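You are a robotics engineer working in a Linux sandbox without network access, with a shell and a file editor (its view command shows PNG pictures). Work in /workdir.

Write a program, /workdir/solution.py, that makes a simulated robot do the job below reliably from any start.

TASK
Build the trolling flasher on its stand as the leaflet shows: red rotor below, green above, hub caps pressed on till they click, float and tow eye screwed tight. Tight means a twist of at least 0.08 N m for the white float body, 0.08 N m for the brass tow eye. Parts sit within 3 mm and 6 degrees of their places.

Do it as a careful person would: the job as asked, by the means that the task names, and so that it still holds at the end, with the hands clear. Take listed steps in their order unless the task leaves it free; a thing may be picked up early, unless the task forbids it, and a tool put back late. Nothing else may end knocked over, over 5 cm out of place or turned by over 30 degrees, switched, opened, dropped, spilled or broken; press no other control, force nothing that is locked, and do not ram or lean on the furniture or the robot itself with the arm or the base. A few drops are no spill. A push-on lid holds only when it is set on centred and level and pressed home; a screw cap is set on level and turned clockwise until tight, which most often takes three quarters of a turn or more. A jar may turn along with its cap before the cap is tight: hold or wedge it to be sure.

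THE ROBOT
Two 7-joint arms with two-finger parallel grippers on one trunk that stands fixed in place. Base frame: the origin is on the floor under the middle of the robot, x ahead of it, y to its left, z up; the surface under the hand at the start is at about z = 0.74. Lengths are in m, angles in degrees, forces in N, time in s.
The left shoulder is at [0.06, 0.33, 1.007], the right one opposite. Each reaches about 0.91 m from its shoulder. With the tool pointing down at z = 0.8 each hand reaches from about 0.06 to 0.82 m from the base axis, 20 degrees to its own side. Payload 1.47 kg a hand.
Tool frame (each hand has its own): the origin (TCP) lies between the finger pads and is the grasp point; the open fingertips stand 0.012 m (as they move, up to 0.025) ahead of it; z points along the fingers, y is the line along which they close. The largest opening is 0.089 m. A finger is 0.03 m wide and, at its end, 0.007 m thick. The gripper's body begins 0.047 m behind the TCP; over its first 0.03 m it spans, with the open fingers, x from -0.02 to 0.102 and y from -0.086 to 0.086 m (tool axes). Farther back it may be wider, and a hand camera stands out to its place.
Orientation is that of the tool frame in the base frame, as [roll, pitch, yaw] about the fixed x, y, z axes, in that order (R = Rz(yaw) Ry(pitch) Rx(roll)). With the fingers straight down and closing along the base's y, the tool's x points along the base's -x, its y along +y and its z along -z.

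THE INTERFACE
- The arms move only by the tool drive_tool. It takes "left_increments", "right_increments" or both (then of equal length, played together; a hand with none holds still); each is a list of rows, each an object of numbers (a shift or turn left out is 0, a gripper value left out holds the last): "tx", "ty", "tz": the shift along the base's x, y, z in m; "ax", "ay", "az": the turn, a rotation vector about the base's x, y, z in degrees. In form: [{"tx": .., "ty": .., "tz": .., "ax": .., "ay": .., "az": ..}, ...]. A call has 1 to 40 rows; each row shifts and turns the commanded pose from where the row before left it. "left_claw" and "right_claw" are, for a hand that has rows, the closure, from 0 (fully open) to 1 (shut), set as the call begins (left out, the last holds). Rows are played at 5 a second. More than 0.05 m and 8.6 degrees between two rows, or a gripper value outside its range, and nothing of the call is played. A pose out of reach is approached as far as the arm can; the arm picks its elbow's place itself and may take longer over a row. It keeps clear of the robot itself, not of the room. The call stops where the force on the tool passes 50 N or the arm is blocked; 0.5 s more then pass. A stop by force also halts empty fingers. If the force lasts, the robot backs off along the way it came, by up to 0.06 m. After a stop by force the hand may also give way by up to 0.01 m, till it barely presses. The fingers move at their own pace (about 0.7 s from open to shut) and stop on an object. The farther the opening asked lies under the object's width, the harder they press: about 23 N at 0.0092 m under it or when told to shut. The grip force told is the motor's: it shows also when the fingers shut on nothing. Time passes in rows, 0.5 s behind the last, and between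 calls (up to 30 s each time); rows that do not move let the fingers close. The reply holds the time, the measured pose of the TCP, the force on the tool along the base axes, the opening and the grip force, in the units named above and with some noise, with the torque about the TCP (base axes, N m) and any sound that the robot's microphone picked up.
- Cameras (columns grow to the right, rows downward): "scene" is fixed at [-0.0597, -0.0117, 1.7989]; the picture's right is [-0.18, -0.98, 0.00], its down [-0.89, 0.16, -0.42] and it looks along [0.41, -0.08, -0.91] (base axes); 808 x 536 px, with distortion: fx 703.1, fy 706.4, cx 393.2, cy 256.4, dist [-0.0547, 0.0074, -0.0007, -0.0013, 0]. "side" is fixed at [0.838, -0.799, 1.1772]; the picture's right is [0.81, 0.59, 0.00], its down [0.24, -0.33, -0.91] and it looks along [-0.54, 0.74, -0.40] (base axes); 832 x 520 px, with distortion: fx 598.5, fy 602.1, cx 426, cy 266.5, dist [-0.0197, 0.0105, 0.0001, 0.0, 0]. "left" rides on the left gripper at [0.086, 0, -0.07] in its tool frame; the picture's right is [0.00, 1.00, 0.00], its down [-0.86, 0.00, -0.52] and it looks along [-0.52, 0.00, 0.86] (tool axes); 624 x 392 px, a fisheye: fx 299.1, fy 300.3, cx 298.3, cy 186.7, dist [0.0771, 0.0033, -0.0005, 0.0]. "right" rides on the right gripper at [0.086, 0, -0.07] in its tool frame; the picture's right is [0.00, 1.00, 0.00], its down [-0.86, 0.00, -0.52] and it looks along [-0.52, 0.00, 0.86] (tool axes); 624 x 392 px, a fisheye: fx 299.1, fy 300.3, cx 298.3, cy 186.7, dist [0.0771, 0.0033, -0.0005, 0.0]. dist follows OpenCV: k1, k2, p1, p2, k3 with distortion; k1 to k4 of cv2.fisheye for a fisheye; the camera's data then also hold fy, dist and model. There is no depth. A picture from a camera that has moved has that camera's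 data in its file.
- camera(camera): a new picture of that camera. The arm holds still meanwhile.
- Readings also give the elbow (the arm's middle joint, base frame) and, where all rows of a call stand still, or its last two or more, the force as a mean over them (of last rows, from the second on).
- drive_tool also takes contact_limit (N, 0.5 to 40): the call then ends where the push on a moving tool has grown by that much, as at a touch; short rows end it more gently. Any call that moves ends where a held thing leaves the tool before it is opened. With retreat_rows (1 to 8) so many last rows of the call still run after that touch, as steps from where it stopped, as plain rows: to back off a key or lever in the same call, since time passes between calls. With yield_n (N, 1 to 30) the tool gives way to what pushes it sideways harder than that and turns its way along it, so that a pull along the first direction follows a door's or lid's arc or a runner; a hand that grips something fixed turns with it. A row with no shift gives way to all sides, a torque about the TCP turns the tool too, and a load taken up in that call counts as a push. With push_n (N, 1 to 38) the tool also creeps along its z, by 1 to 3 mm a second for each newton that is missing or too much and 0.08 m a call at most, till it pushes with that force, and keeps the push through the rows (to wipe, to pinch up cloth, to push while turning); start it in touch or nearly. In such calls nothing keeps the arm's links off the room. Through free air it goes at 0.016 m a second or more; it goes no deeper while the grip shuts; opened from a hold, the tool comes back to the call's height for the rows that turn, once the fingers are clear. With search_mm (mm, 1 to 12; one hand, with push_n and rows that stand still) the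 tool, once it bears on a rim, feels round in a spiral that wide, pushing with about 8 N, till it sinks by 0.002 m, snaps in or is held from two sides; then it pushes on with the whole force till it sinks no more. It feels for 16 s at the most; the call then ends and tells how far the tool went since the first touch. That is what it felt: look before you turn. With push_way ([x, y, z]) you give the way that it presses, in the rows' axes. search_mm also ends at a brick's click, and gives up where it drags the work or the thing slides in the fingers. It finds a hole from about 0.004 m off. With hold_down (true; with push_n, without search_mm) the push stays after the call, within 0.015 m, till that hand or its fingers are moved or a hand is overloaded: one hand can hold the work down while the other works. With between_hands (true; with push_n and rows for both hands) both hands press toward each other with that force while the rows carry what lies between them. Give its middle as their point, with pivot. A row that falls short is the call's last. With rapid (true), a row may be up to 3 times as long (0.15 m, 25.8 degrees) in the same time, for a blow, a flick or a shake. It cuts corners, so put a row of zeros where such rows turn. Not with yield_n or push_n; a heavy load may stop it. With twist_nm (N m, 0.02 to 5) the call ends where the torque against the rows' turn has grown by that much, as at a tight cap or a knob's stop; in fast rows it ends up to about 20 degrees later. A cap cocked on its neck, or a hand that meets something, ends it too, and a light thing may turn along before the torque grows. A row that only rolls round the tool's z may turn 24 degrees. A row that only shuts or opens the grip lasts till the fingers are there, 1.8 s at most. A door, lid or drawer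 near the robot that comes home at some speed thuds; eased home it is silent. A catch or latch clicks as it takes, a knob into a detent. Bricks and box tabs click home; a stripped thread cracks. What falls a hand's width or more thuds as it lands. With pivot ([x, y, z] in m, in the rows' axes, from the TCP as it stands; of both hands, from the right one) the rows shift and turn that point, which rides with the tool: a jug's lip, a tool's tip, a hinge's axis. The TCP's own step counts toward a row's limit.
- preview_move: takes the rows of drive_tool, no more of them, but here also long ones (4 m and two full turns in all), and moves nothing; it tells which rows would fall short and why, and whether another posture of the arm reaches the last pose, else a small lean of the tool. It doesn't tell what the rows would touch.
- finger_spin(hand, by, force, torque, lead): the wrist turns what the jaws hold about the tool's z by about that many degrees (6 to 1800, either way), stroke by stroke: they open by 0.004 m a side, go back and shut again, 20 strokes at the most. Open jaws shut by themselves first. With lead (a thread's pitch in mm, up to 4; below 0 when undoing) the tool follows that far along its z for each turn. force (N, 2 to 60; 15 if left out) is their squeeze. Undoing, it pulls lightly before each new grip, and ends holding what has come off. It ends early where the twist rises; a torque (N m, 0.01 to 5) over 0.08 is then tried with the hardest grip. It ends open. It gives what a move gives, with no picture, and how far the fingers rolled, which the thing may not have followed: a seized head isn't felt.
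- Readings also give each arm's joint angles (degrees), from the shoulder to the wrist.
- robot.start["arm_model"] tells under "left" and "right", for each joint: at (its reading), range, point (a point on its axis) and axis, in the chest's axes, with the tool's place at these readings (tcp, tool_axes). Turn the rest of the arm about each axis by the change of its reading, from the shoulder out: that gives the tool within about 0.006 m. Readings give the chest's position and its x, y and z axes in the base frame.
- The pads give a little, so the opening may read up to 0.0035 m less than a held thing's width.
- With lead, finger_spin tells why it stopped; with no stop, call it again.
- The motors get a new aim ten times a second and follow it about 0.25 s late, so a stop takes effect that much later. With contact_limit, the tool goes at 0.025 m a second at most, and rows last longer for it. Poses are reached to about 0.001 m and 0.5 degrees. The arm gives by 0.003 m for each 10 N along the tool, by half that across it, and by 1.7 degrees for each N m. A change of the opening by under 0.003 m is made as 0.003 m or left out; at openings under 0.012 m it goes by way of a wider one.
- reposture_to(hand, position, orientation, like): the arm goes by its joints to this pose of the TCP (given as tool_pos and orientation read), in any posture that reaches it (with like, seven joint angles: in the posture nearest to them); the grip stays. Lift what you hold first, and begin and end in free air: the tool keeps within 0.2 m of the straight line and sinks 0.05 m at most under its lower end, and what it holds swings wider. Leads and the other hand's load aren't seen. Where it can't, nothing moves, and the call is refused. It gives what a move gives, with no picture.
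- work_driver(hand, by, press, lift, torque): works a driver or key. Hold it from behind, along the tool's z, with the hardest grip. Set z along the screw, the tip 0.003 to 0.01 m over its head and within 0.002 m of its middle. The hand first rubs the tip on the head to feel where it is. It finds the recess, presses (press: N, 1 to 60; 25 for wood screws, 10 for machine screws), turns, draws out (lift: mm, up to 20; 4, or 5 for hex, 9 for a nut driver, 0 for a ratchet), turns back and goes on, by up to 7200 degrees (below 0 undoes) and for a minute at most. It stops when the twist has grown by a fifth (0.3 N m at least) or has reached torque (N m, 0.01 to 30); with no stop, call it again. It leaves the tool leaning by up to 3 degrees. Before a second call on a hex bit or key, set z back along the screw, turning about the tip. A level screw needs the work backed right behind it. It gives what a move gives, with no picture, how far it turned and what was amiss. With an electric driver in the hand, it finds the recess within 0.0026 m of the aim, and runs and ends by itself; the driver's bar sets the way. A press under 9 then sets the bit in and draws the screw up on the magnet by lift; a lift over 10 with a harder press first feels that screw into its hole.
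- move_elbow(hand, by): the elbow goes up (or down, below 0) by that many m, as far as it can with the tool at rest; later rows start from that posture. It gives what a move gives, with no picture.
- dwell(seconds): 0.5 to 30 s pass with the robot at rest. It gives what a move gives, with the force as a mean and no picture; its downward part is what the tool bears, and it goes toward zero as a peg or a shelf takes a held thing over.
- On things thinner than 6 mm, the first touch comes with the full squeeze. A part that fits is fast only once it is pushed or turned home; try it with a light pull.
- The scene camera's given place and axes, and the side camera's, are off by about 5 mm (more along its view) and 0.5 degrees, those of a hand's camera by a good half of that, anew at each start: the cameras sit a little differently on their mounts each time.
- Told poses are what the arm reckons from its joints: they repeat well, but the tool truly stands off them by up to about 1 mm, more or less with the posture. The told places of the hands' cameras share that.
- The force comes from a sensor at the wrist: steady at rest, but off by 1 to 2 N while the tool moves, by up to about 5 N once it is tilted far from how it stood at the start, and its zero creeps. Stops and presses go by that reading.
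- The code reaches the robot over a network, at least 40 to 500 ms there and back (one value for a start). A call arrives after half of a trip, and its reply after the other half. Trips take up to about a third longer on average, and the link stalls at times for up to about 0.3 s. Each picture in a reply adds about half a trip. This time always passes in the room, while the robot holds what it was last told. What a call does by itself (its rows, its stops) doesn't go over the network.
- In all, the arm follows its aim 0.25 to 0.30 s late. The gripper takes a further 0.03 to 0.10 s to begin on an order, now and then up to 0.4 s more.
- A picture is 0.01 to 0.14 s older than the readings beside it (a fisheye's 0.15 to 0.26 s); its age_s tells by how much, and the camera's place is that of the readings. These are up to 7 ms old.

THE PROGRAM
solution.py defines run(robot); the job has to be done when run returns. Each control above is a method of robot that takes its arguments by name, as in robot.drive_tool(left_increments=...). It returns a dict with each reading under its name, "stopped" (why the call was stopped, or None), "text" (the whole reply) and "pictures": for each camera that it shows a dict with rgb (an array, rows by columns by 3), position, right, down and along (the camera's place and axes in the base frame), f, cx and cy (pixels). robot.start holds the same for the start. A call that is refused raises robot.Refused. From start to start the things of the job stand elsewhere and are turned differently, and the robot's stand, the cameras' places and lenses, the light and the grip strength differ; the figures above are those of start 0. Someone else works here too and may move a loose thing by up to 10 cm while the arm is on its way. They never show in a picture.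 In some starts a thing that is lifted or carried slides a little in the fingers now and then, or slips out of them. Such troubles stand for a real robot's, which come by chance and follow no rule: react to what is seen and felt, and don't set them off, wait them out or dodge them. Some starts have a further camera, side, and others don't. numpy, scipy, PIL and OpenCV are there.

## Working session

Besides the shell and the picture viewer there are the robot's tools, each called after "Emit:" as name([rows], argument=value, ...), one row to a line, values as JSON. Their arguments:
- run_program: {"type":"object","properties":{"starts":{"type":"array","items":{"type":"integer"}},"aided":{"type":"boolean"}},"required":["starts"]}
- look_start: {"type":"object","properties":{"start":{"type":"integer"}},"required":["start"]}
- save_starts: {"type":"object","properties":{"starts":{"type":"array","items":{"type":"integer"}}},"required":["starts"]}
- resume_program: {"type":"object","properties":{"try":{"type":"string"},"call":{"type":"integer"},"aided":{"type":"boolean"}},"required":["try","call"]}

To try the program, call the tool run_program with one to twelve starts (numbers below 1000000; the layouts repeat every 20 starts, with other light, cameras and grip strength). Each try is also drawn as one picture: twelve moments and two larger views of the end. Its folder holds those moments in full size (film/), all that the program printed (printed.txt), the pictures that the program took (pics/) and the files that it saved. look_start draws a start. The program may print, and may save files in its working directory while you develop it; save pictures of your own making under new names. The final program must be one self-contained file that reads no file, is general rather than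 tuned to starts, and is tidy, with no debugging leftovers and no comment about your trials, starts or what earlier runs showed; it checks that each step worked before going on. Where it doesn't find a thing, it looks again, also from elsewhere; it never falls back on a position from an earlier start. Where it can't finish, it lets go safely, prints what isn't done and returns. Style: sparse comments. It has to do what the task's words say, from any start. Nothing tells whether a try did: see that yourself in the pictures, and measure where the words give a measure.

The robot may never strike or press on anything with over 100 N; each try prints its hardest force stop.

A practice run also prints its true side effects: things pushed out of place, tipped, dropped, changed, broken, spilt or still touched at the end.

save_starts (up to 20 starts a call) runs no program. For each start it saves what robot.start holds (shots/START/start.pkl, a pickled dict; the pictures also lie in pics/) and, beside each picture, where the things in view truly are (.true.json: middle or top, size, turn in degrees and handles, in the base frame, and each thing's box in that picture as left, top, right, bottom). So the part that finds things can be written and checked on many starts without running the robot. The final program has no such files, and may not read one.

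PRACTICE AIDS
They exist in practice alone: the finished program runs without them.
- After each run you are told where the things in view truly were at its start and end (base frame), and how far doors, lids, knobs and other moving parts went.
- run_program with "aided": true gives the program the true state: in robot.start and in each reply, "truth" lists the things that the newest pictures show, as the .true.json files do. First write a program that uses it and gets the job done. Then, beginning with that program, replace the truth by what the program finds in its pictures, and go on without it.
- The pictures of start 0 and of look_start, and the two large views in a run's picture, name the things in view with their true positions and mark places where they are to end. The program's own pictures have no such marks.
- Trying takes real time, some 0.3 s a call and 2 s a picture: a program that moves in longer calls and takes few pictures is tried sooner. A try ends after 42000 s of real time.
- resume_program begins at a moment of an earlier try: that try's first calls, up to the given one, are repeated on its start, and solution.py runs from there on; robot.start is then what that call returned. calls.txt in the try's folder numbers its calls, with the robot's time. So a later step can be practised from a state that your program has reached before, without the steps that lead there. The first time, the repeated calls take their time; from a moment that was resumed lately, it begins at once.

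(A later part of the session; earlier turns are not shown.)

```bash
cd /workdir; cat src/h_arm.py src/i_hand.py
```

```text
# -------------------------------------------------------------------- arms

HOME = np.array([0, 0, 0, 110, 0, 70, 0.0])
DOWN = np.diag([-1.0, 1.0, -1.0])


def lean_and_yaw(R):
    """Splits tool orientations into a lean from straight down (rotation vector) and a yaw."""
    z = R[..., 2]
    axis = np.cross(-Z, z)
    lean = unit(axis + 1e-9 * X) * np.degrees(np.arctan2(np.linalg.norm(axis, axis=-1), -z[..., 2]))[..., None]
    upright = Rotation.from_rotvec(-lean, degrees=True).as_matrix() @ R @ DOWN
    return lean, np.degrees(np.arctan2(upright[..., 1, 0], upright[..., 0, 0]))


def locks(qa, qb):
    """Whether the wrist comes straight between two postures. Rows wind the arm up there."""
    return np.minimum(np.abs(qa[..., 5]), np.abs(qb[..., 5])) * np.sign(qa[..., 5] * qb[..., 5]) < 8


class Chain:
    """Kinematics of one arm, for many postures at once."""

    def __init__(self, model, chest):
        self.at, self.range = np.array(model['at']), np.array(model['range'])
        self.axes = unit(np.array(model['axis'])) @ chest[:3, :3].T
        self.points = apply(chest, np.array(model['point']))
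        self.tool = chest @ pose(Rotation.from_matrix(np.array(model['tool_axes']).T).as_matrix(), model['tcp'])
        self.skew = np.array([np.cross(np.eye(3), a) for a in self.axes])
        self.shoulder = self.points[0]
        T, _, axes = self.forward(HOME[None])
        self.home_azimuth = heading(T[0, :3, 3] - self.shoulder)
        self.home_yaw = lean_and_yaw(T[0, :3, :3])[1]
        self.sense = np.sign(axes[0, [0, 6], 2])

    def forward(self, q):
        a = np.radians(q - self.at)[..., None, None]
        turns = np.eye(3) + np.sin(a) * self.skew + (1 - np.cos(a)) * (self.skew @ self.skew)
        R, p = np.broadcast_to(np.eye(3), (len(q), 3, 3)), np.zeros((len(q), 3))
        points, axes = np.empty((len(q), 7, 3)), np.empty((len(q), 7, 3))
        for i in range(7):
            points[:, i], axes[:, i] = R @ self.points[i] + p, R @ self.axes[i]
            R = R @ turns[:, i]
            p = points[:, i] - R @ self.points[i]
        T = np.zeros((len(q), 4, 4))
        T[:, :3, :3], T[:, :3, 3], T[:, 3, 3] = R @ self.tool[:3, :3], R @ self.tool[:3, 3] + p, 1
        return T, points, axes

    def azimuth(self, T):
        wrist = T[..., :3, 3] - 0.22 * T[..., :3, 2] - self.shoulder
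        return np.degrees(np.arctan2(wrist[..., 1], wrist[..., 0]))

    def roll(self, T):
        """Yaw of the tool from the middle of the wrist's range."""
        return wrap(lean_and_yaw(T[..., :3, :3])[1] - self.home_yaw - self.azimuth(T) + self.home_azimuth)

    def descend(self, q, goals):
        pull = np.array([0, 0, 2e-5, 0, 3e-6, 0, 0])
        for _ in range(18):
            T, points, axes = self.forward(q)
            miss = np.c_[goals[:, :3, 3] - T[:, :3, 3],
                         0.2 * Rotation.from_matrix(goals[:, :3, :3] @ T[:, :3, :3].transpose(0, 2, 1)).as_rotvec()]
            J = np.concatenate([np.cross(axes, T[:, None, :3, 3] - points), 0.2 * axes], 2)
            H = J @ J.transpose(0, 2, 1) + np.diag(pull + 1e-4)
            step = np.linalg.solve(H, J @ miss[..., None] - (10 * pull * np.radians(q))[..., None])[..., 0]
            q = q + np.degrees(step) * np.minimum(1, 0.5 / (np.abs(step).max(1, keepdims=True) + 1e-9))
            q = np.c_[np.clip(q, *self.range.T)[:, :6], wrap(q[:, 6])]
        room = np.minimum(q - self.range[:, 0], self.range[:, 1] - q)
        cost = 2 * (np.maximum(0, 1 - room / [45, 45, 45, 25, 45, 45, 45]) ** 2).sum(1) + (q[:, 4] / 110) ** 2
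        cost += 3 * np.maximum(0, 1 - np.abs(q[:, 5]) / 25) + np.maximum(0, 1 - q[:, 3] / 60) ** 2 * 8
        bad = (np.linalg.norm(miss, axis=1) > 0.005) | (room.min(1) < 9) | (q[:, 3] < 30)
        return q, np.where(bad, np.inf, cost)

    def solve(self, goals):
        """Elbow-up postures for the tool poses, and a cost for each (infinite where out of reach)."""
        seed = np.tile(HOME, (len(goals), 1))
        seed[:, 0] = self.sense[0] * wrap(self.azimuth(goals) - self.home_azimuth)
        seed[:, 6] = self.sense[1] * self.roll(goals)
        q, cost = self.descend(seed, goals)
        twisted = np.flatnonzero(np.abs(q[:, 4]) > 90)
        if len(twisted):
            seed = q[twisted] * [1, 1, 1, 1, 1, -1, 1] - np.sign(q[twisted, 4:5]) * [0, 0, 0, 0, 180, 0, 180]
            other, other_cost = self.descend(seed, goals[twisted])
            better = other_cost < cost[twisted]
            q[twisted[better]], cost[twisted[better]] = other[better], other_cost[better]
        return q, cost

    def posture(self, T):
        q, cost = self.solve(T[None])
        return q[0] if np.isfinite(cost[0]) else None

    def balls(self, q):
        """Middles of the balls (of BALL_RADII) that stand for the arm and its gripper."""
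        (T,), (p,), (axes,) = self.forward(q[None])
        forearm = axes[4] * np.sign(axes[4] @ (p[4] - p[3]))
        return np.vstack([(p[1] + p[2]) / 2, p[2], p[3], p[4] - np.outer([0.32, 0.24, 0.16, 0.08, 0], forearm),
                          apply(T, [[0, 0, -0.25], [0, 0, -0.17], [0, 0, -0.08], [0, 0, -0.01], [0.086, 0, -0.075]])])


BALL_RADII = np.array([70, 80, 85, 70, 65, 65, 70, 70, 55, 50, 90, 50, 30]) * MM
ARM_BALLS = np.arange(len(BALL_RADII)) < 8


OPEN = 88.9
STILL = [{}]
# The twist (N m) from which a screwed part is tight.
TIGHT = 0.08


class Setback(Exception):
    """Something went wrong that another attempt may mend."""


class Lost(Setback):
    """Things no longer lie where they were seen."""


class Blocked(Setback):
    """An arm finds no way from where it is."""


def line(A, B, step, degrees=6.0):
    far, turned_by = gap(A, B)
    count = max(1, math.ceil(max(far / step, turned_by / degrees) - 1e-6))
    return [between(A, B, (k + 1) / count) for k in range(count)]


def backed(T, distance):
    return shifted(T, -distance * T[:3, 2])


class Hand:
    """One arm with its gripper and camera. Openings are in mm."""

    def __init__(self, rig, name, chain):
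        self.rig, self.name, self.chain = rig, name, chain
        self.side = 1 if name == 'left' else -1
        self.mount, self.cast, self.bias = MOUNT, 0.0, np.zeros(3)
        self.held = self.grip = self.width = self.sets = self.sent = None
        self.tried = []

    def read(self, reply):
        R = Rotation.from_euler('xyz', reply[self.name + '_orientation'], degrees=True).as_matrix()
        self.told = pose(R, reply[self.name + '_tool_pos'])
        self.q = np.array(reply[self.name + '_joint angles'])
        self.opening = reply[self.name + '_opening'] / MM
        self.force = np.array(reply[self.name + '_wrist_force'])
        self.moment = np.array(reply[self.name + '_moment'])

    @property
    def T(self):
        """The tool's pose, as its camera's data have it."""
        return shifted(self.told, self.bias)

    @property
    def order(self):
        """The pose that the arm has been told to keep. Rows count from here."""
        return shifted(self.sent, self.bias)

    @property
    def other(self):
        return self.rig.hands[OTHER[self.name]]

    @property
    def load(self):
        """The held part, as a list of (shape, pose in the tool frame)."""
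        return [(self.held.shape, self.grip)] if self.held else []

    def stance(self, T=None, q=None, opening=None):
        return Stance(self.chain, self.T if T is None else T, self.q if q is None else q,
                      self.opening if opening is None else opening, self.load)

    def call(self, name, path, **arguments):
        """Makes a call that moves along the path. Returns why it was stopped, if it was."""
        stopped = self.rig.call(name, **arguments)['stopped'] or ''
        if stopped: note('stopped', self.name, stopped[:150], self.force, self.moment)
        if "row's line" in stopped:
            fine = path[:1] + [S for A, B in itertools.pairwise(path) for S in line(A, B, 0.3 * MM, 0.3)]
            self.sent = shifted(min(fine, key=lambda S: np.dot(gap(S, self.T), (1 / MM, 1))), -self.bias)
        else:
            self.sent = self.told if stopped or 'push_n' in arguments else shifted(path[-1], -self.bias)
        for hand in (self, self.other):
            if hand.held and (hand.opening < min(hand.width / 3, 1) or hand is self and 'left the' in stopped):
                kind, hand.held = hand.held, None
                raise Lost(f'the {kind.name} slipped out of the fingers')
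        return stopped

    def drive(self, poses, opening=None, rest=0, **options):
        """Goes through the poses. Returns why it was stopped, if it was."""
        poses = [self.order, *poses]
        rows = [dict(zip(('tx', 'ty', 'tz', 'ax', 'ay', 'az'), np.r_[B[:3, 3] - A[:3, 3], turn_of(B @ inv(A))].tolist()))
                for A, B in itertools.pairwise(poses)] + STILL * rest
        poses += poses[-1:] * rest
        if opening is not None:
            options[self.name + '_claw'] = float(np.clip(1 - opening / OPEN, 0, 1))
        for k in range(0, len(rows), 40):
            stopped = self.call('drive_tool', poses[k:k + 41], **{self.name + '_increments': rows[k:k + 40]}, **options)
            if stopped:
                return stopped
        return ''

    def feel(self, goal, step, limit):
        """A straight move that ends at a touch. Tells whether there was one."""
        return bool(self.drive(line(self.order, goal, step), contact_limit=limit))

    def glide(self, goal):
        """A straight move through free air."""
        for leeway in (0.002, 0.006):
            if self.drive(line(self.order, goal, 0.025, 8)):
                break
            if gap(self.T, goal)[0] < leeway:
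                return
            note('glide off', (self.T[:3, 3] - goal[:3, 3]) / MM, self.force)
            self.sent = self.told
        raise Lost(f'the {self.name} arm was held up')

    def jaws(self, opening):
        self.drive([], opening, rest=1)

    def let_go(self, opening=None):
        self.held = None
        self.jaws(opening or max(self.width, self.opening) + 2 * LEEWAY)

    @contextlib.contextmanager
    def leaving(self, opening, way):
        """Whatever happens within, the part stays where it is, and the hand opens and draws back."""
        self.held = None
        try:
            yield
        finally:
            self.jaws(opening)
            self.glide(shifted(self.order, way))

    def reposture(self, T, q):
        """Goes to the posture by the joints. Where the robot declines, rows take it along the same way."""
        angles = Rotation.from_matrix(T[:3, :3]).as_euler('xyz', degrees=True).tolist()
        for share in (0.25, 0.33, 0.5, 1):
            try:
                stopped = self.call('reposture_to', [T], hand=self.name, position=(T[:3, 3] - self.bias).tolist(),
                                    orientation=angles, like=q.tolist())
                break
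            except self.rig.robot.Refused:
                note('reposture refused', share, self.q, q)
                steps = np.linspace(self.q, self.q + share * (q - self.q), 8)
                poses = self.chain.forward(steps)[0]
                poses[:, :3, 3] += self.order[:3, 3] - poses[0, :3, 3]
                stopped = self.drive([S for A, B in itertools.pairwise(poses) for S in line(A, B, 0.025, 7)])
                if stopped:
                    break
        if np.abs(self.q - q).max() > 12: note('posture off', self.q, q)
        if stopped or gap(self.T, T)[0] > 0.01:
            self.sent = self.told
            raise Setback(f'the {self.name} arm was held up')

    def look(self):
        view = View(self.rig.robot.camera(camera=self.name)['pictures'][self.name], self.cast)
        view.tool = view.T @ inv(MOUNT)
        self.bias = view.tool[:3, 3] - self.told[:3, 3]
        view.T = view.tool @ self.mount
        view.hands = gripper(view.tool, self.opening + 0.8)[:2] + gripper(self.other.T, self.other.opening + 0.8)
        return view

    def tune(self, views):
        """Learns the camera's place and colours from some of its views with open fingers, and corrects these."""
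        self.mount, self.cast = calibrate(views, self.opening + 0.8), colour_cast([view.rgb for view in views])
        for view in views:
            view.T, view.cast = view.tool @ self.mount, self.cast
        return views


class Turning:
    """A hand that turns the part between its fingers about its axis. Angles count clockwise from mid-stroke."""

    def __init__(self, hand, part, middle=0):
        self.hand, self.centre, self.axis = hand, part[:3, 3], part[:3, 2]
        hand.drive([], rest=3)
        self.middle, self.idle = turned(hand.T, turn(self.axis * -middle), self.centre), self.twist

    @property
    def reached(self):
        return -turn_of(self.hand.order @ inv(self.middle)) @ self.axis

    @property
    def twist(self):
        return (self.hand.moment + np.cross(self.hand.T[:3, 3] - self.centre, self.hand.force)) @ self.axis

    def to(self, goal, step, sunk=0.0, **options):
        angles = np.linspace(self.reached, goal, math.ceil(abs(goal - self.reached) / step) + 1)[1:]
        poses = [shifted(turned(self.middle, turn(self.axis * -a), self.centre), self.axis * -sunk) for a in angles]
        return self.hand.drive(poses, **options)

    def regrip(self, start, opening):
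        hand = self.hand
        hand.jaws(opening)
        hand.sent = hand.told
        upright = angle(hand.T[:3, 2], -self.axis) < 10
        if self.to(start, 22.5 if upright else 8, rest=3, rapid=upright):
            raise Setback(f'the {hand.name} arm was held up')
        self.idle = self.twist
        hand.jaws(0)
        if abs(hand.opening - hand.width) > 2.5:
            raise Lost('the fingers missed the part to be turned')

    def screw(self, span, opening, turns):
        """Turns stroke by stroke, slowly once it is stiff. Tells whether the part became tight."""
        twist, stiff, stopped = 0, 0, False
        for _ in range(round(turns * 360 / span) + 40):
            if self.reached > span / 2 - 1:
                turns -= span / 360
                if turns < 0:
                    break
                self.regrip(-span / 2, opening)
            if stopped or twist > 0.045:
                stopped = self.to(min(self.reached + 5, span / 2), 6, 0.003, rest=3)
            else:
                stopped = self.to(span / 2, 6, 0.0015, rest=3, twist_nm=0.06)
            twist = self.twist - self.idle
            stiff += twist > 0.045
            note('stroke', turns, self.reached, twist, self.hand.force, self.hand.opening, self.hand.T[:3, 3] / MM)
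            if twist > 1.6 * TIGHT or stiff > 12:
                break
        return twist > 1.2 * TIGHT


class Rig:
    def __init__(self, robot):
        self.robot, start = robot, robot.start
        chest = pose(Rotation.from_matrix(np.array(start['chest axes']).T).as_matrix(), start['chest position'])
        self.hands = {name: Hand(self, name, Chain(start['arm_model'][name], chest)) for name in HANDS}
        self.sounds = ''
        for hand in self.hands.values():
            hand.read(start)
            hand.sent = hand.told

    def call(self, name, **arguments):
        self.reply = reply = getattr(self.robot, name)(**arguments)
        self.sounds += str(reply.get('heard', ''))
        if 'heard' in reply: note('heard', reply['heard'])
        for hand in self.hands.values():
            hand.read(reply)
        return reply


# --------------------------------------------------------- keeping clear

# Straight moves by which a hand gets into free air: back along its fingers, out to its own side, and up.
WAYS_OUT = np.array([(0, 0, 0), (0, 0, 3), (4, 0, 0), (0, 0, 7), (9, 0, 0), (0, 7, 2), (0, 0, 12), (8, 0, 8), (3, 13, 5),
                     (0, 0, 18)]) / 100
BALL_SIDES = unit([[0, 0, -1], [0.87, 0, -0.5], [0, 1, -0.1], [0.7, 0.7, -0.2], [0, -1, -0.3]])


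def apart(these, those, reach):
    """Least distance between two lists of (shape, pose), up to `reach`."""
    if not those:
        return reach
    middles, radii = np.array([apply(T, s.middle) for s, T in those]), np.array([s.radius for s, _ in those])
    for shape, T in these:
        back = inv(T)
        outside = np.linalg.norm(np.maximum(np.abs(apply(back, middles) - shape.middle) - shape.half, 0), axis=1)
        for k in np.flatnonzero(outside < radii + reach):
            other, S = those[k][0], back @ those[k][1]
            reach = other.nearest(apply(inv(S), shape.vertices), shape.nearest(apply(S, other.cloud), reach))
    return reach


class Stance:
    """The room that an arm takes up, with its gripper and what that holds."""

    def __init__(self, chain, T, q, opening, load=()):
        self.bodies = gripper(T, opening) + [(shape, T @ grip) for shape, grip in load]
        self.balls = chain.balls(q)


class Space:
    """What a hand has to keep clear of: the room, some bodies, and stances of the other arm."""

    def __init__(self, room, bodies, others=()):
        self.room, self.bodies, self.others = room, bodies, others

    def of_points(self, points, reach=0.004):
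        flat = points.reshape(-1, 3)
        d, low, high = self.room.distance(flat), flat.min(0), flat.max(0)
        for shape, T in self.bodies:
            middle = apply(T, shape.middle)
            if norm(middle - np.clip(middle, low, high)) < shape.radius + reach:
                local = apply(inv(T), flat)
                near = (np.abs(local - shape.middle) < shape.half + reach).all(1)
                d[near] = np.minimum(d[near], shape.distance(local[near]))
        return d.reshape(points.shape[:-1])

    def of_bodies(self, bodies, reach):
        for shape, T in bodies:
            reach = min(reach, self.room.distance(apply(T, shape.cloud)).min())
        return apart(bodies, self.bodies, reach) if reach > -MM else reach

    def tall(self):
        points = np.vstack([np.empty((0, 3))] + [apply(T, shape.cloud[::6]) for shape, T in self.bodies])
        return points[points[:, 2] > TABLE + 0.06]

    def of_arms(self, stance, reach):
        points = stance.balls[ARM_BALLS, None] + (BALL_RADII[ARM_BALLS, None, None] + 0.01) * BALL_SIDES
        reach = min(reach, self.room.above(points).min())
        reach = (cdist(self.tall, stance.balls[:10]) - BALL_RADII[:10]).min(initial=reach)
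        for other in self.others:
            gaps = cdist(stance.balls, other.balls) - BALL_RADII[:, None] - BALL_RADII
            reach = min(reach, gaps[ARM_BALLS[:, None] | ARM_BALLS].min())
        return reach

    def from_others(self, stance, reach):
        reach = self.of_arms(stance, reach)
        for other in self.others:
            reach = apart(stance.bodies, other.bodies, reach + 0.006) - 0.006 if reach > -MM else reach
        return reach

    def clearance(self, stance, reach=0.012):
        reach = self.from_others(stance, reach)
        return self.of_bodies(stance.bodies, reach) if reach > -MM else reach

    def open_spots(self):
        """The places on the table or a tray, one for each hand, with the most level room round them."""
        middle = self.room.stand[:3, 3]
        spots = middle + box(np.arange(-0.25, 0.1, 0.015), np.arange(-0.45, 0.46, 0.015), (0, 0.012))
        spots = spots[(spots[:, 0] > 0.28) & (np.abs(spots[:, 1] - middle[1]) > 0.13)]
        level, room = np.ones(len(spots), bool), -0.06 * np.linalg.norm(spots - middle, axis=1)
        for radius in np.arange(0.01, 0.085, 0.01):
            ring = spots[level, None] + lathe((radius, 0.006), sides=20)
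            level[level] = ((np.abs(self.of_points(ring, 0.007) - 0.006) < MM) & self.room.allows(ring)).all(1)
            room += 0.01 * level
            if not level.any():
                break
        return [spots[np.where((spots[:, 1] > middle[1]) == left, room, -1).argmax()] for left in (True, False)]

    def route(self, hand, goal, roundabout=False):
        """Legs to the goal: (pose, None) for a straight move, (pose, joint angles) for a move by the joints.

        A roundabout way leads through one more posture, which is sought at random.
        """
        ends = hand.T, goal
        ways = np.array([[shifted(backed(T, back), [0, out * hand.side, up]) for back, out, up in WAYS_OUT] for T in ends])
        qs, costs = (a.reshape(2, len(WAYS_OUT), -1) for a in hand.chain.solve(ways.reshape(-1, 4, 4)))
        usable = np.isfinite(costs[..., 0]) & (np.abs(qs - qs[:, :1]).max(2) < 60)
        if not usable[1, 0]:
            return None
        qs[0], usable[0, 0] = hand.q + qs[0] - qs[0, 0], True
        margins = [self.clearance(hand.stance(T, q)) for T, q in zip(ends, qs[:, 0])]
        if margins[1] < MM:
            return None

        def straight(P, Q, q, margin):
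            return all(self.clearance(hand.stance(T, q)) > margin for T in line(P, Q, 0.012))

        @functools.cache
        def leads_out(end, k):
            return (self.clearance(hand.stance(ways[end, k], qs[end, k])) > 0.01
                    and straight(ends[end], ways[end, k], qs[end, k], min(margins[end], 0.005) - MM))

        def swung(qa, qb):
            count = int(np.abs((qb - qa) * [1, 1, 1, 1, 0.6, 0.6, 0.4]).max() / 2.5) + 3
            steps = np.linspace(qa, qb, count)
            poses = hand.chain.forward(steps)[0]
            points = poses[:, :3, 3]
            stray = np.linalg.norm(points - np.linspace(points[0], points[-1], count), axis=1).max()
            if stray > 0.18 or points[:, 2].min() < points[[0, -1], 2].min() - 0.04:
                return False
            order = np.argsort(np.arange(1, count - 1) * 0.618 % 1) + 1
            return all(self.clearance(hand.stance(poses[k], steps[k])) > 0.009 for k in order)

        far, turned_by = gap(*ends)
        if far < 0.3 * MM and turned_by < 0.3:
            return []
        if (far < 0.08 and turned_by < 30 and np.abs(hand.q - qs[1, 0]).max() < 45 and not locks(hand.q, qs[1, 0])
                and straight(*ends, qs[1, 0], min(margins) - 2 * MM)):
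            return [(goal, None)]
        detours = np.linalg.norm(WAYS_OUT, axis=1) + WAYS_OUT.any(1) * (0.06 + locks(qs, qs[:, :1]))
        pairs = sorted(itertools.product(*map(np.flatnonzero, usable)), key=lambda k: detours[0, k[0]] + detours[1, k[1]])
        pairs = ((a, b) for a, b in pairs if leads_out(0, a) and leads_out(1, b))
        rng = np.random.default_rng(0)
        for a, b in itertools.islice(itertools.cycle(pairs), 800) if roundabout else pairs:
            swings = [(ways[1, b], qs[1, b])]
            if roundabout:
                via = qs[0, a] + rng.random() * (qs[1, b] - qs[0, a]) + rng.normal(size=7) * [22, 20, 0, 22, 25, 22, 30]
                via = np.clip(via, *(hand.chain.range + [15, -15]).T)
                swings.insert(0, (hand.chain.forward(via[None])[0][0], via))
                if via[3] < 40 or self.clearance(hand.stance(*swings[0]), 0.025) < 0.02:
                    continue
            if all(swung(qa, qb) for qa, qb in itertools.pairwise([qs[0, a]] + [q for _, q in swings])):
                return [(ways[0, a], None)] * bool(a) + swings + [(goal, None)] * bool(b)
        return None
```

```bash
cd /workdir; cat src/j_plan.py src/k_tower.py
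```

```text
# ------------------------------------------------------------------ grasps

# Room (mm a side) between pads and part before a grip, and on letting go.
GAPE, LEEWAY = 2.5, 2.5
STANDOFF, LIFT = 0.05, 0.022


def face(x=(0, 0), y=(0, 0), z=(0, 0)):
    return box(*[np.linspace(a, b, int((b - a) / 1.2) + 1) for a, b in (x, y, z)])


def pinches(kind):
    """Ways to squeeze a part: closing direction, width, points between the pads, step between grasps, and a cost.

    The part can be set on from those that cost less than 0.5.
    """
    if kind.sort == 'keel':
        return [(Y, 12, face(x=(-18, 18), z=(0, 32)), 4, 0), (X, 36, face(y=(-6, 6), z=(0, 32)), 4, 0.3),
                (X, 5, face(z=(34, 86)), 5, 1), (Y, 5, face(z=(34, 86)), 5, 1)]
    if kind.sort == 'bead':
        return [(Y, 14.8, face(z=(1.5, 10.5)), 2, 0), (Z, 12, lathe((5, 6), sides=12), 3, 0.7)]
    if kind.sort == 'hub':
        return [(turn(Z * a) @ Y, *pinch) for a in range(0, 90, 15)
                for pinch in ((15, face(z=(11.5, 24)), 3, 0), (56, face(z=(0, 11.5)), 3, 0.3))]
    if kind.sort == 'cap':
        return [(Y, 17.4, face(z=(1.5, 10.3)), 1.5, 0), (Y, 47, face(z=(-2, 3.5)), 3, 1)]
    if kind.sort == 'float':
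        return [(Y, 5, face(z=(46, 110)), 6, 0), (Y, 30, face(z=(15, 35)), 4, 0.5), (Y, 16, face(z=(0, 7.4)), 3, 0.7)]
    if kind.sort == 'eye':
        return [(Y, 4, face(x=(-10, 10), z=(13, 28)), 3, 0),
                (X, 26, face(y=(-2, 2), z=(13, 19)), 3, 1), (Z, 29.7, face(x=(-6, 6), y=(-2, 2), z=(14.85, 14.85)), 3, 1.2),
                *[(turn(Z * a) @ X, 14, face(z=(0, 7.5)), 1.5, 0.5) for a in range(0, 180, 30)]]
    pitch = turn(X * (30 if kind.colour == RED else -30))
    return [(Y, 12, face(x=(-7.5, 11), z=(0, 11)), 2, 0),
            (pitch @ Z, 1, face(x=(22, 62), y=(-12, 12))[::3] @ pitch.T + [0, 0, 5.5], 6, 0.7),
            (Y, 8, face(x=(-4, 4), z=(-9, 0)), 3, 0.5), (X, 8, face(y=(-4, 4), z=(-9, 0)), 3, 0.5)]


def pad_places(faces, cloud, width, step):
    """Where the pads' ends may lie (x and z of the tool's axes, in which the points are given), with a cost for each."""
    reach = int((np.ptp(faces[:, 0]) / 2 + 13) / step)
    x = (faces[:, 0].min() + faces[:, 0].max()) / 2 + step * np.arange(-reach, reach + 1)
    z = np.arange(faces[:, 2].min() + 3.5, faces[:, 2].max() + 3.7 + step, min(step * 0.7, 4))
    grid = len(z), len(x)
    x, z = (a.reshape(-1, 1) for a in np.meshgrid(x, z))
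    weight = np.clip(np.minimum(14.7 - np.abs(faces[:, 0] - x), 19.4 - np.abs(faces[:, 2] - z + 20.6)) / 2.5, 0, 1)
    share = weight / (weight.sum(1, keepdims=True) + 1e-9)
    middle = share @ faces
    spread = np.sqrt(np.maximum(share @ (faces ** 2).sum(1) - (middle ** 2).sum(1), 0)) * weight.max(1)
    out, aside, ahead = np.abs(cloud[:, 1] - faces[0, 1]) - width / 2, np.abs(cloud[:, 0] - x), cloud[:, 2] - z
    finger = np.maximum(np.maximum(aside - 15, ahead), out - GAPE - np.where(ahead < -9, 14, 7.2))
    palm = np.maximum(aside - 32, ahead + finger_tip(width) + 47) - 3
    spare = np.minimum(np.where(out > 0.4, finger, 9), palm).min(1)
    cost = 2.5 / (spread + 0.01) + 0.015 * np.abs(middle[:, 0] - x[:, 0]) + 0.25 * np.maximum(0, 3 - spare)
    cost = np.where((spread > 1.3) & (spare > 1), cost, 99).reshape(grid)
    shallower = np.minimum.accumulate(np.vstack([np.full(grid[1], 99), cost[:-1]]))
    return np.c_[x, z, cost.ravel()][(cost < shallower - 0.02).ravel()]


class Grasps:
    """Poses of the tool in a part's frame. Those of one family differ only by a shift."""

    def __init__(self, rows):
        self.T, self.width, self.cost, self.sets, family = (np.array(column) for column in zip(*rows))
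        _, self.first, self.family = np.unique(family, return_index=True, return_inverse=True)

    def fingers(self, gape):
        """Points on the fingers' ends, in the part's frame."""
        x, side, out, z = np.array([*itertools.product((-14, 0, 14), (-1, 1), (0, 7.2 + gape), (0,)),
                                    *itertools.product((-15, 15), (-1, 1), (5,), (-9, -20))]).T
        tips = np.array([finger_tip(w) for w in self.width])[:, None]
        local = np.stack(np.broadcast_arrays(x, side * (self.width[:, None] / 2 + out), tips + z), -1) * MM
        return local @ self.T[:, :3, :3].transpose(0, 2, 1) + self.T[:, None, :3, 3]


@functools.cache
def grasps_of(kind):
    cloud = np.vstack([kind.shape.cloud, kind.shape.edge[kind.shape.sharp]]) / MM
    rows, families = [], itertools.count(0, 2)
    for closing, width, faces, step, extra in pinches(kind):
        for a in range(0, 360, 10 if kind.sort == 'vane' and not extra else 15):
            R = turn(closing * a) @ frame(closing, -Z if abs(closing[2]) < 0.8 else X)[:3, :3]
            family, y = next(families), faces[0] @ R[:, 1]
            for x, z, cost in pad_places(faces @ R, cloud @ R, width, step):
                T = pose(R, R @ [x, y, z - finger_tip(width)] * MM)
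                straight = a == 0 and abs(x) < 0.1
                sets = extra < 0.5 and (straight or kind.sort not in ('cap', 'float', 'eye'))
                rows += [(T @ pose(turn(Z * 180 * k)), width, cost + extra, sets, family + k) for k in (0, 1)]
    return Grasps(rows)


def rough_grasps(kind, T):
    """Grasps from above on whatever sticks out farthest. They only serve to move a part into the open."""
    rows = []
    for yaw in range(0, 360, 10):
        R = (inv(T) @ pointing_down(yaw, Z))[:3, :3]
        cloud, core = kind.shape.cloud @ R / MM, kind.core @ R / MM
        for x, tip in itertools.product(core[0] + np.arange(-16, 17, 4), cloud[:, 2].max() - np.array([1.2, 3, 6, 13.5])):
            inside = cloud[(np.abs(cloud[:, 0] - x) < 15) & (cloud[:, 2] < tip)]
            if len(inside) > 5 and cloud[:, 2].min() > tip - 60:
                low, high = inside[:, 1].min(), inside[:, 1].max()
                these, those = (inside[np.abs(inside[:, 1] - y) < 1][:, ::2] for y in (low, high))
                askew = np.linalg.norm(these[:, None] - those, axis=2).min() / (high - low + 1)
                if askew < 0.5 and high - low < 70:
                    G = pose(R, R @ [x, (low + high) / 2, tip - finger_tip(high - low)] * MM)
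                    rim = min(min(tip - side[:, 1].min(), 15 - np.abs(side[:, 0] - x).min()) for side in (these, those))
                    lever = abs((these[:, 0].mean() + those[:, 0].mean()) / 2 - core[0])
                    rows.append((G, high - low, 8 * askew + 5 / (rim + 0.5) + lever / 10, False, yaw))
    return Grasps(rows) if rows else grasps_of(kind)


def rests(kind, up, spots, drop, space):
    """Free poses of a part that hangs with `up` upward a little over the spots."""
    turns = [turn(Z * yaw) @ swing(up, Z) for yaw in range(0, 360, 30)]
    height = drop - ((kind.shape.vertices - kind.shape.middle) @ up).min()
    poses = [pose(R, spot + Z * height - R @ kind.shape.middle) for spot in spots for R in turns]
    return np.array([T for T in poses if space.of_bodies([(kind.shape, T)], 0.002) > 0.5 * MM])


def twins(kind, T):
    """The poses in which a part looks just as it does in this one."""
    poses = [T @ pose(turn(Z * a)) for a in range(0, 360, kind.spin or 15)]
    if kind.sort == 'bead':
        poses += [S @ pose(turn(X * 180), Z * 12 * MM) for S in poses]
    return np.array(poses)


def unspun(kind, T, before):
    """A round part's new pose, without the turn about its axis that no picture can show."""
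    return T if kind.spin else pose(swing(before[:3, 2], T[:3, 2]) @ before[:3, :3], T[:3, 3])


def cheapest(bounds, exact, tries=400):
    """The best of exact(i), a tuple that begins with a cost no less than bounds[i], or None."""
    best = None
    for i in np.argsort(bounds, kind='stable')[:tries]:
        if bounds[i] >= (best[0] - 0.15 if best else np.inf):
            break
        found = exact(i)
        if found and (not best or found[0] < best[0]):
            best = found
    return best


def crowding(clear):
    return np.where(clear > 0.7 * MM, 0.35 * np.maximum(0, 3.5 - clear / MM), np.inf)


class Holds:
    """How well a hand can take a part at one of some places, or set it on there, with each grasp."""

    def __init__(self, hand, grasps, places, space, setting):
        self.hand, self.grasps, self.places, self.space, self.setting = hand, grasps, places, space, setting
        self.gape = LEEWAY if setting else GAPE
        tools = places[:, None] @ grasps.T[grasps.first]
        lean = np.degrees(np.arccos(np.clip(-tools[..., 2, 2], -1, 1)))
        tried = (lean < 78) & (np.bincount(grasps.family, grasps.sets) >= setting)
        self.q, cost = np.zeros((*lean.shape, 7)), np.full(lean.shape, np.inf)
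        if tried.any():
            self.q[tried], cost[tried] = hand.chain.solve(tools[tried])
        cost += 6 * np.maximum(0, (space.room.stand[1, 3] - tools[..., 1, 3] + 0.2 * tools[..., 1, 2]) * hand.side)
        for T in () if setting else hand.tried:
            cost += 1.2 * ((tools[..., :3, :3] * T[:3, :3]).sum((2, 3)) > 2.85)
        self.loose = np.where(grasps.sets >= setting, (cost + (lean / 50) ** 2)[:, grasps.family], np.inf)
        self.bounds, self.fingers = self.loose.copy(), grasps.fingers(self.gape)
        for bounds, T in zip(self.bounds, places):
            ok = np.isfinite(bounds)
            if ok.any():
                bounds[ok] += crowding(space.of_points(apply(T, self.fingers[ok])).min(1))
        self.bound, self.known = self.bounds.min(0), {}

    def check(self, place, g):
        T, q = self.places[place] @ self.grasps.T[g], self.q[place, self.grasps.family[g]]
        opening = self.grasps.width[g] + 2 * self.gape
        near = self.space.of_bodies(gripper(T, self.grasps.width[g])[:1], 0.004)
        way = Z if self.setting else -T[:3, 2]
        for shift in (0 * Z, 0.012 * way, 0.028 * way, STANDOFF * way, LIFT * Z):
            if near > 0.7 * MM:
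                stance = Stance(self.hand.chain, shifted(T, shift), q, opening)
                near = min(near, self.space.of_bodies(stance.bodies[1:], 0.008) - 0.003,
                           self.space.of_arms(stance, 0.004), self.space.of_bodies(stance.bodies[:1], 0.004))
        if near > 0.7 * MM and self.hand.chain.posture(shifted(T, STANDOFF * way)) is not None:
            return max(self.bounds[place, g], self.loose[place, g] + crowding(near)), self.places[place]

    def exact(self, g):
        """Cost and place for one grasp, or None."""
        if g not in self.known:
            self.known[g] = cheapest(self.bounds[:, g], lambda place: self.check(place, g))
        return self.known[g]


def taking_over(G, width, ends, only=None):
    """Cost and grasp for a hand that takes a part over from the grasp G and then sets it on."""
    grasps, giver = ends.grasps, gripper(G, width + 2 * LEEWAY)
    spread = np.degrees(np.arccos(np.clip(grasps.T[:, :3, 2] @ G[:3, 2], -1, 1)))
    loose = np.where((spread > 55) & (spread < 145), grasps.cost + ((spread - 90) / 45) ** 2, np.inf)
    bounds = loose + ends.bound
    ok = np.flatnonzero(np.isfinite(bounds))
    if len(ok):
        points = apply(inv(G), ends.fingers[ok].reshape(-1, 3))
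        bounds[ok] += crowding(giver[0][0].distance(points).reshape(len(ok), -1).min(1) - MM)

    def exact(g):
        near, opening = 0.005, grasps.width[g] + 2 * GAPE
        for a, b in ((0, 0), (0.012, 0), (0, 0.012), (0.03, 0), (0, 0.03)):
            if near > 1.7 * MM:
                these, those = gripper(backed(G, a), width + 2 * LEEWAY), gripper(backed(grasps.T[g], b), opening)
                near = min(apart(these[:1], those[:1], near), apart(these[1:], those, 0.009) - 0.004,
                           apart(these[:1], those[1:], 0.009) - 0.004)
        end = near > 1.7 * MM and ends.exact(g)
        return end and (max(bounds[g], loose[g] + end[0] + crowding(near - MM)), g)

    return cheapest(bounds, exact, 25) if only is None else exact(only) or None


# Who takes a part with which grasp, the part's pose for that, and what for: to 'set' it on, 'pass' it on or 'move' it.
Pick = collections.namedtuple('Pick', 'cost hand grasps g place purpose')


def plan_pick(starts, purpose, bounds, onward, limit=np.inf):
    """The cheapest Pick, or None. onward(hand, g) costs what follows, at no less than bounds(hand)."""
    best = None
    for hand, start in starts.items():
        def exact(g):
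            first = start.exact(g)
            last = first and onward(hand, g)
            return last and Pick(start.grasps.cost[g] + first[0] + last[0], hand, start.grasps, g, first[1], purpose)

        least = start.grasps.cost + start.bound + bounds(hand)
        found = cheapest(np.where(least < limit, least, np.inf), exact)
        if found and found.cost < limit:
            best, limit = found, found.cost
    return best


def plan_fetch(starts, ends):
    """How to pick a part up so that this hand, or after it the other, can set it on."""
    def passed(hand, g):
        found = taking_over(ends[hand].grasps.T[g], ends[hand].grasps.width[g], ends[hand.other])
        return found and (found[0] + 2,)

    direct = plan_pick(starts, 'set', lambda hand: ends[hand].bound, lambda hand, g: ends[hand].exact(g))
    return plan_pick(starts, 'pass', lambda hand: (ends[hand].grasps.cost + ends[hand.other].bound).min() + 2.6, passed,
                     direct.cost if direct else np.inf) or direct


# The grasp and the stroke (degrees) to turn a built part with. The float's rod has to pass the gripper's housing.
WRENCHES = {sort: (Grasps([(T, width, 0, False, 0)]), span) for sort, T, width, span in (
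    ('float', pointing_down(0, Z * 0.025) @ pose(turn(Y * -30)) @ pose(None, [0.003, 0, -0.014]), 30, 60),
    ('eye', pointing_down(0, Z * (14 + finger_tip(4)) * MM), 4, 180))}


def plan_stroke(hand, part, space):
    """The cost of the best stroke with which the hand can turn a built part, and its poses and postures."""
    grasp, span = WRENCHES[part.kind.sort]
    holds = Holds(hand, grasp, np.array([part.T @ pose(turn(Z * -a)) for a in range(0, 360, 15)]), space, False)
    costs = np.array([(np.isfinite(bound) and holds.check(k, 0) or [np.inf])[0] for k, (bound,) in enumerate(holds.bounds)])
    strokes = (np.arange(0, 360, part.kind.spin or 15)[:, None] + np.arange(0, span + 1, 15)) % 360 // 15
    q = holds.q[:, 0]
    costs = np.where(np.abs(np.diff(q[strokes], axis=1)).max((1, 2)) < 35, costs[strokes].max(1), np.inf)
    return costs.min(), [(holds.places[k] @ grasp.T[0], q[k]) for k in strokes[costs.argmin()]]


def plan_meeting(giver, G, width, space):
    """Where in the air the other hand can take the giver's part with the grasp G: the part's pose, or None."""
    taker, own = giver.other, inv(giver.grip)
    local = frame(own[:3, 2] - G[:3, 2], own[:3, 2] + G[:3, 2], (own[:3, 3] + G[:3, 3]) / 2)
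    across, centre = -Y * giver.side, space.room.stand[:3, 3]
    places, bounds = [], []
    for x, y, z, yaw, pitch in itertools.product((-0.1, 0), (-0.24, -0.16, 0.16, 0.24), (0.09, 0.14, 0.2, 0.27),
                                                 (-30, 0, 30), (-25, 0)):
        spot = np.array([np.mean([T[0, 3] for _, T in space.room.trays]) + 0.03 + x, centre[1] + y, TABLE + z])
        R = turn(Z * yaw) @ turn(Y * pitch)
        places.append(frame(R @ across, R @ -Z, spot) @ inv(local))
        bounds.append(5 * z + 2 * norm(spot - giver.T[:3, 3]))
    places = np.array(places)
    (qa, first), (qb, second) = giver.chain.solve(places @ own), taker.chain.solve(places @ G)

    def exact(i):
        held = giver.stance(places[i] @ own, qa[i])
        stances = [held, Stance(giver.chain, backed(places[i] @ own, STANDOFF), qa[i], giver.opening + 2 * LEEWAY),
                   Stance(taker.chain, places[i] @ G, qb[i], width + 2 * GAPE),
                   Stance(taker.chain, backed(places[i] @ G, STANDOFF), qb[i], OPEN)]
        if (all(space.clearance(stance, 0.02) > 0.018 for stance in stances)
                and Space(space.room, [], [held]).of_arms(stances[2], 0.01) > 0.005):
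            return bounds[i], places[i]

    bounds = bounds + first + second
    found = cheapest(bounds, exact)
    return found and found[1]


def outlooks():
    """Tool poses whose camera looks at the origin, each with the camera's direction from there and a cost."""
    rows = []
    for yaw, rise, far, roll, off in itertools.product(range(0, 360, 15), (12, 22, 35, 50, 65), (0.15, 0.18, 0.22, 0.28),
                                                       (-50, 0, 50), (-20, -5, 10)):
        R = turn(Z * yaw) @ turn(Y * rise)
        T = frame(R @ Z, R @ X, R @ X * -far) @ pose(turn(Z * roll) @ turn(X * off)) @ inv(MOUNT)
        rows.append((T, R @ -X, (far - 0.15) * 14 + (angle(T[:3, 2], -Z) / 75) ** 2))
    return [np.array(column) for column in zip(*rows)]


OUTLOOKS, OUTLOOK_SIDES, OUTLOOK_COSTS = outlooks()
OUTERMOST = np.vstack([box((-15, 15), (-50, 50), (12,)), box((0,), (-80, 80), (-45,)), box((-22, 32), (-53, 53), (-47, -110)),
                       box((-57, 104), (0,), (-85,))]) * MM


def plan_look(hand, points, space, bodies, banned=(), side=None, apart_by=80, rise=40):
    """A pose from which the hand's camera shows the points past the bodies, from `apart_by` degrees off a side."""
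    centre = points.mean(0)
    poses = np.concatenate([OUTLOOKS, [shifted(hand.T, -centre)]])
    poses[:, :3, 3] += centre
    camera = hand.T @ MOUNT
    far, aim = norm(camera[:3, 3] - centre), angle(camera[:3, 2], centre - camera[:3, 3])
    sides = np.vstack([OUTLOOK_SIDES, unit(camera[:3, 3] - centre)])
    bounds = np.r_[OUTLOOK_COSTS, (far - 0.15) * 14 if aim < 24 else np.inf]
    bounds += ((np.degrees(np.arcsin(sides[:, 2])) - rise) / 35) ** 2
    if side is not None:
        bounds += ((np.degrees(np.arccos(np.clip(sides @ unit(side), -1, 1))) - apart_by) / (0.45 * apart_by)) ** 2
    bounds += 12 * np.maximum(0, 0.1 - (poses[:, :3, 3] - 0.1 * poses[:, :3, 2] - space.room.stand[:3, 3])[:, 1] * hand.side)
    bounds += np.abs(hand.chain.roll(poses) - hand.chain.roll(hand.T)) / 300
    for T in banned:
        bounds[(np.linalg.norm(poses[:, :3, 3] - T[:3, 3], axis=1) < 0.04) & (poses[:, :3, 2] @ T[:3, 2] > 0.93)] = np.inf
    tried = np.flatnonzero(bounds < bounds.min() + 6)
    around = Space(space.room, space.bodies + [body for other in space.others for body in other.bodies[1:]])
    corners = OUTERMOST @ poses[tried, :3, :3].transpose(0, 2, 1) + poses[tried, None, :3, 3]
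    bounds[tried[around.of_points(corners, 0.02).min(1) < 0.018]] = np.inf
    bounds += 2 * np.maximum(0, poses[:, :2, 2] @ unit(hand.chain.shoulder - centre)[:2])
    tried = np.argsort(bounds)[:300]
    q, cost = hand.chain.solve(poses[tried])

    def exact(i):
        T = poses[tried[i]]
        eye = apply(T, MOUNT[:3, 3])
        if space.clearance(hand.stance(T, q[i], OPEN), 0.014) > 0.012:
            hidden = np.any([shape.hides(apply(inv(S), eye), apply(inv(S), points), -4 * MM)
                             for shape, S in bodies + gripper(T, OPEN)[:1]], 0)
            return bounds[tried[i]] + cost[i] + 3 * hidden.mean(), T

    found = cheapest(bounds[tried] + cost, exact, 150)
    return found and found[1]


# --------------------------------------------------------------- the tower

# The leaflet's order, with the height (mm) of each part's seat above the table.
STEPS = [('keel', 16), ('bead', 48), ('red hub', 60), *[('red vane', 72)] * 4, ('red cap', 84.5), ('float', 96.7),
         ('bead', 140.7), ('green hub', 152.7), *[('green vane', 164.7)] * 4, ('green cap', 177.2), ('bead', 187.6), ('eye', 201.2)]
SCREWED = ('float', 'eye')
KEEL_ROD = Shape([(vertices / MM, colour) for vertices, colour in KEEL.solids[1:]])


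def bodies_of(things):
    return [(thing.shape, thing.T) for thing in things]


class Tower:
    """What has been built on the stand so far."""

    def __init__(self, room):
        self.room, self.parts = room, []

    @property
    def wanted(self):
        return KINDS[STEPS[len(self.parts)][0]]

    @property
    def complete(self):
        return len(self.parts) == len(STEPS)

    def needs(self, kind):
        return sum(name == kind.name for name, _ in STEPS[len(self.parts):])

    def last(self, *sorts):
        return next((part for part in reversed(self.parts) if part.kind.sort in sorts), None)

    def seats(self):
        """The poses in which the next part is at home."""
        if self.wanted.sort != 'vane':
            seat = shifted(self.room.stand, Z * STEPS[len(self.parts)][1] * MM)
            step = self.wanted.spin if self.wanted.sort in ('keel', 'hub') else 15
            return np.array([seat @ pose(turn(Z * a)) for a in range(0, 360, step)])
        holes = [T @ pose(None, [HOLE_RADIUS, 0, 0.012]) for T in twins(self.last('hub').kind, self.last('hub').T)]
        return np.array([T for T in holes if all(gap(T, part.T)[0] > 0.005 for part in self.parts)])

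    def top(self):
        """The height at which the next part begins to go in."""
        if self.wanted.sort in ('keel', 'vane'):
            return self.seats()[0, 2, 3] + (0.016 if self.wanted.sort == 'keel' else 0.01)
        shaft = self.last('keel', 'float')
        return apply(shaft.T, shaft.shape.vertices)[:, 2].max()

    def entry(self):
        return self.top() - self.seats()[0, 2, 3]

    def touches(self, point):
        return any(part.shape.distance(apply(inv(part.T), point[None]))[0] < 3 * MM for part in self.parts)

    def spins(self):
        """The angles by which the top rotor may have spun unseen: the likelier ones, then the others."""
        sorts = [part.kind.sort for part in self.head()]
        return [(-36, -24, -12, 12, 24, 36), range(48, 313, 12)][:('hub' in sorts) + (sorts.count('vane') % 4 > 0)]

    def head(self):
        """The topmost parts that turn as one."""
        base = self.last('float') or self.last('hub') or self.last('keel')
        return self.parts[self.parts.index(base):] if base else []

    def landmark(self, F):
        """The shape, in the frame F, by which the next seat is found, and the bodies that only stand in the way."""
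        head = self.head()
        if not head:
            return joined([(STAND, inv(F) @ self.room.stand)]), self.room.trays
        bodies = bodies_of(head) + [(KEEL_ROD, self.parts[0].T)] * (head[0].kind.sort == 'hub')
        rest = [part for part in self.parts[1:] if part not in head]
        return joined([(shape, inv(F) @ T) for shape, T in bodies]), bodies_of(rest) + [(STAND, self.room.stand)]

    def move(self, D):
        for part in self.parts:
            part.T = D @ part.T
        self.room.stand = D @ self.room.stand

    def follow(self, D):
        """Takes over how a sighting found the top of the tower shifted, and its rotor spun."""
        centre = np.r_[self.room.stand[:2, 3], self.parts[-1].T[2, 3] if self.parts else TABLE]
        for part in self.head() if self.spins() else ():
            part.T = turned(part.T, turn(Z * heading(D[:3, 0])), centre)
        self.move(pose(None, (apply(D, centre) - centre) * [1, 1, 0]))


def sits(kind, T, seat):
    """Whether a part in this pose is at home on the seat, or on the thread that leads there."""
    if kind.sort == 'bead' and T[2, 2] < 0:
        T = twins(kind, T)[-1]
    x, y, z = apply(inv(seat), T[:3, 3])
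    if kind.sort in SCREWED:
        return max(abs(z), math.hypot(x, y)) < 5 * MM
    askew = gap(T, seat)[1] if kind.sort in ('keel', 'vane') else angle(T[:3, 2], seat[:3, 2])
    return abs(z) < 2.5 * MM and math.hypot(x, y) < 3.5 * MM and (askew < 6 or kind.sort == 'bead')
```

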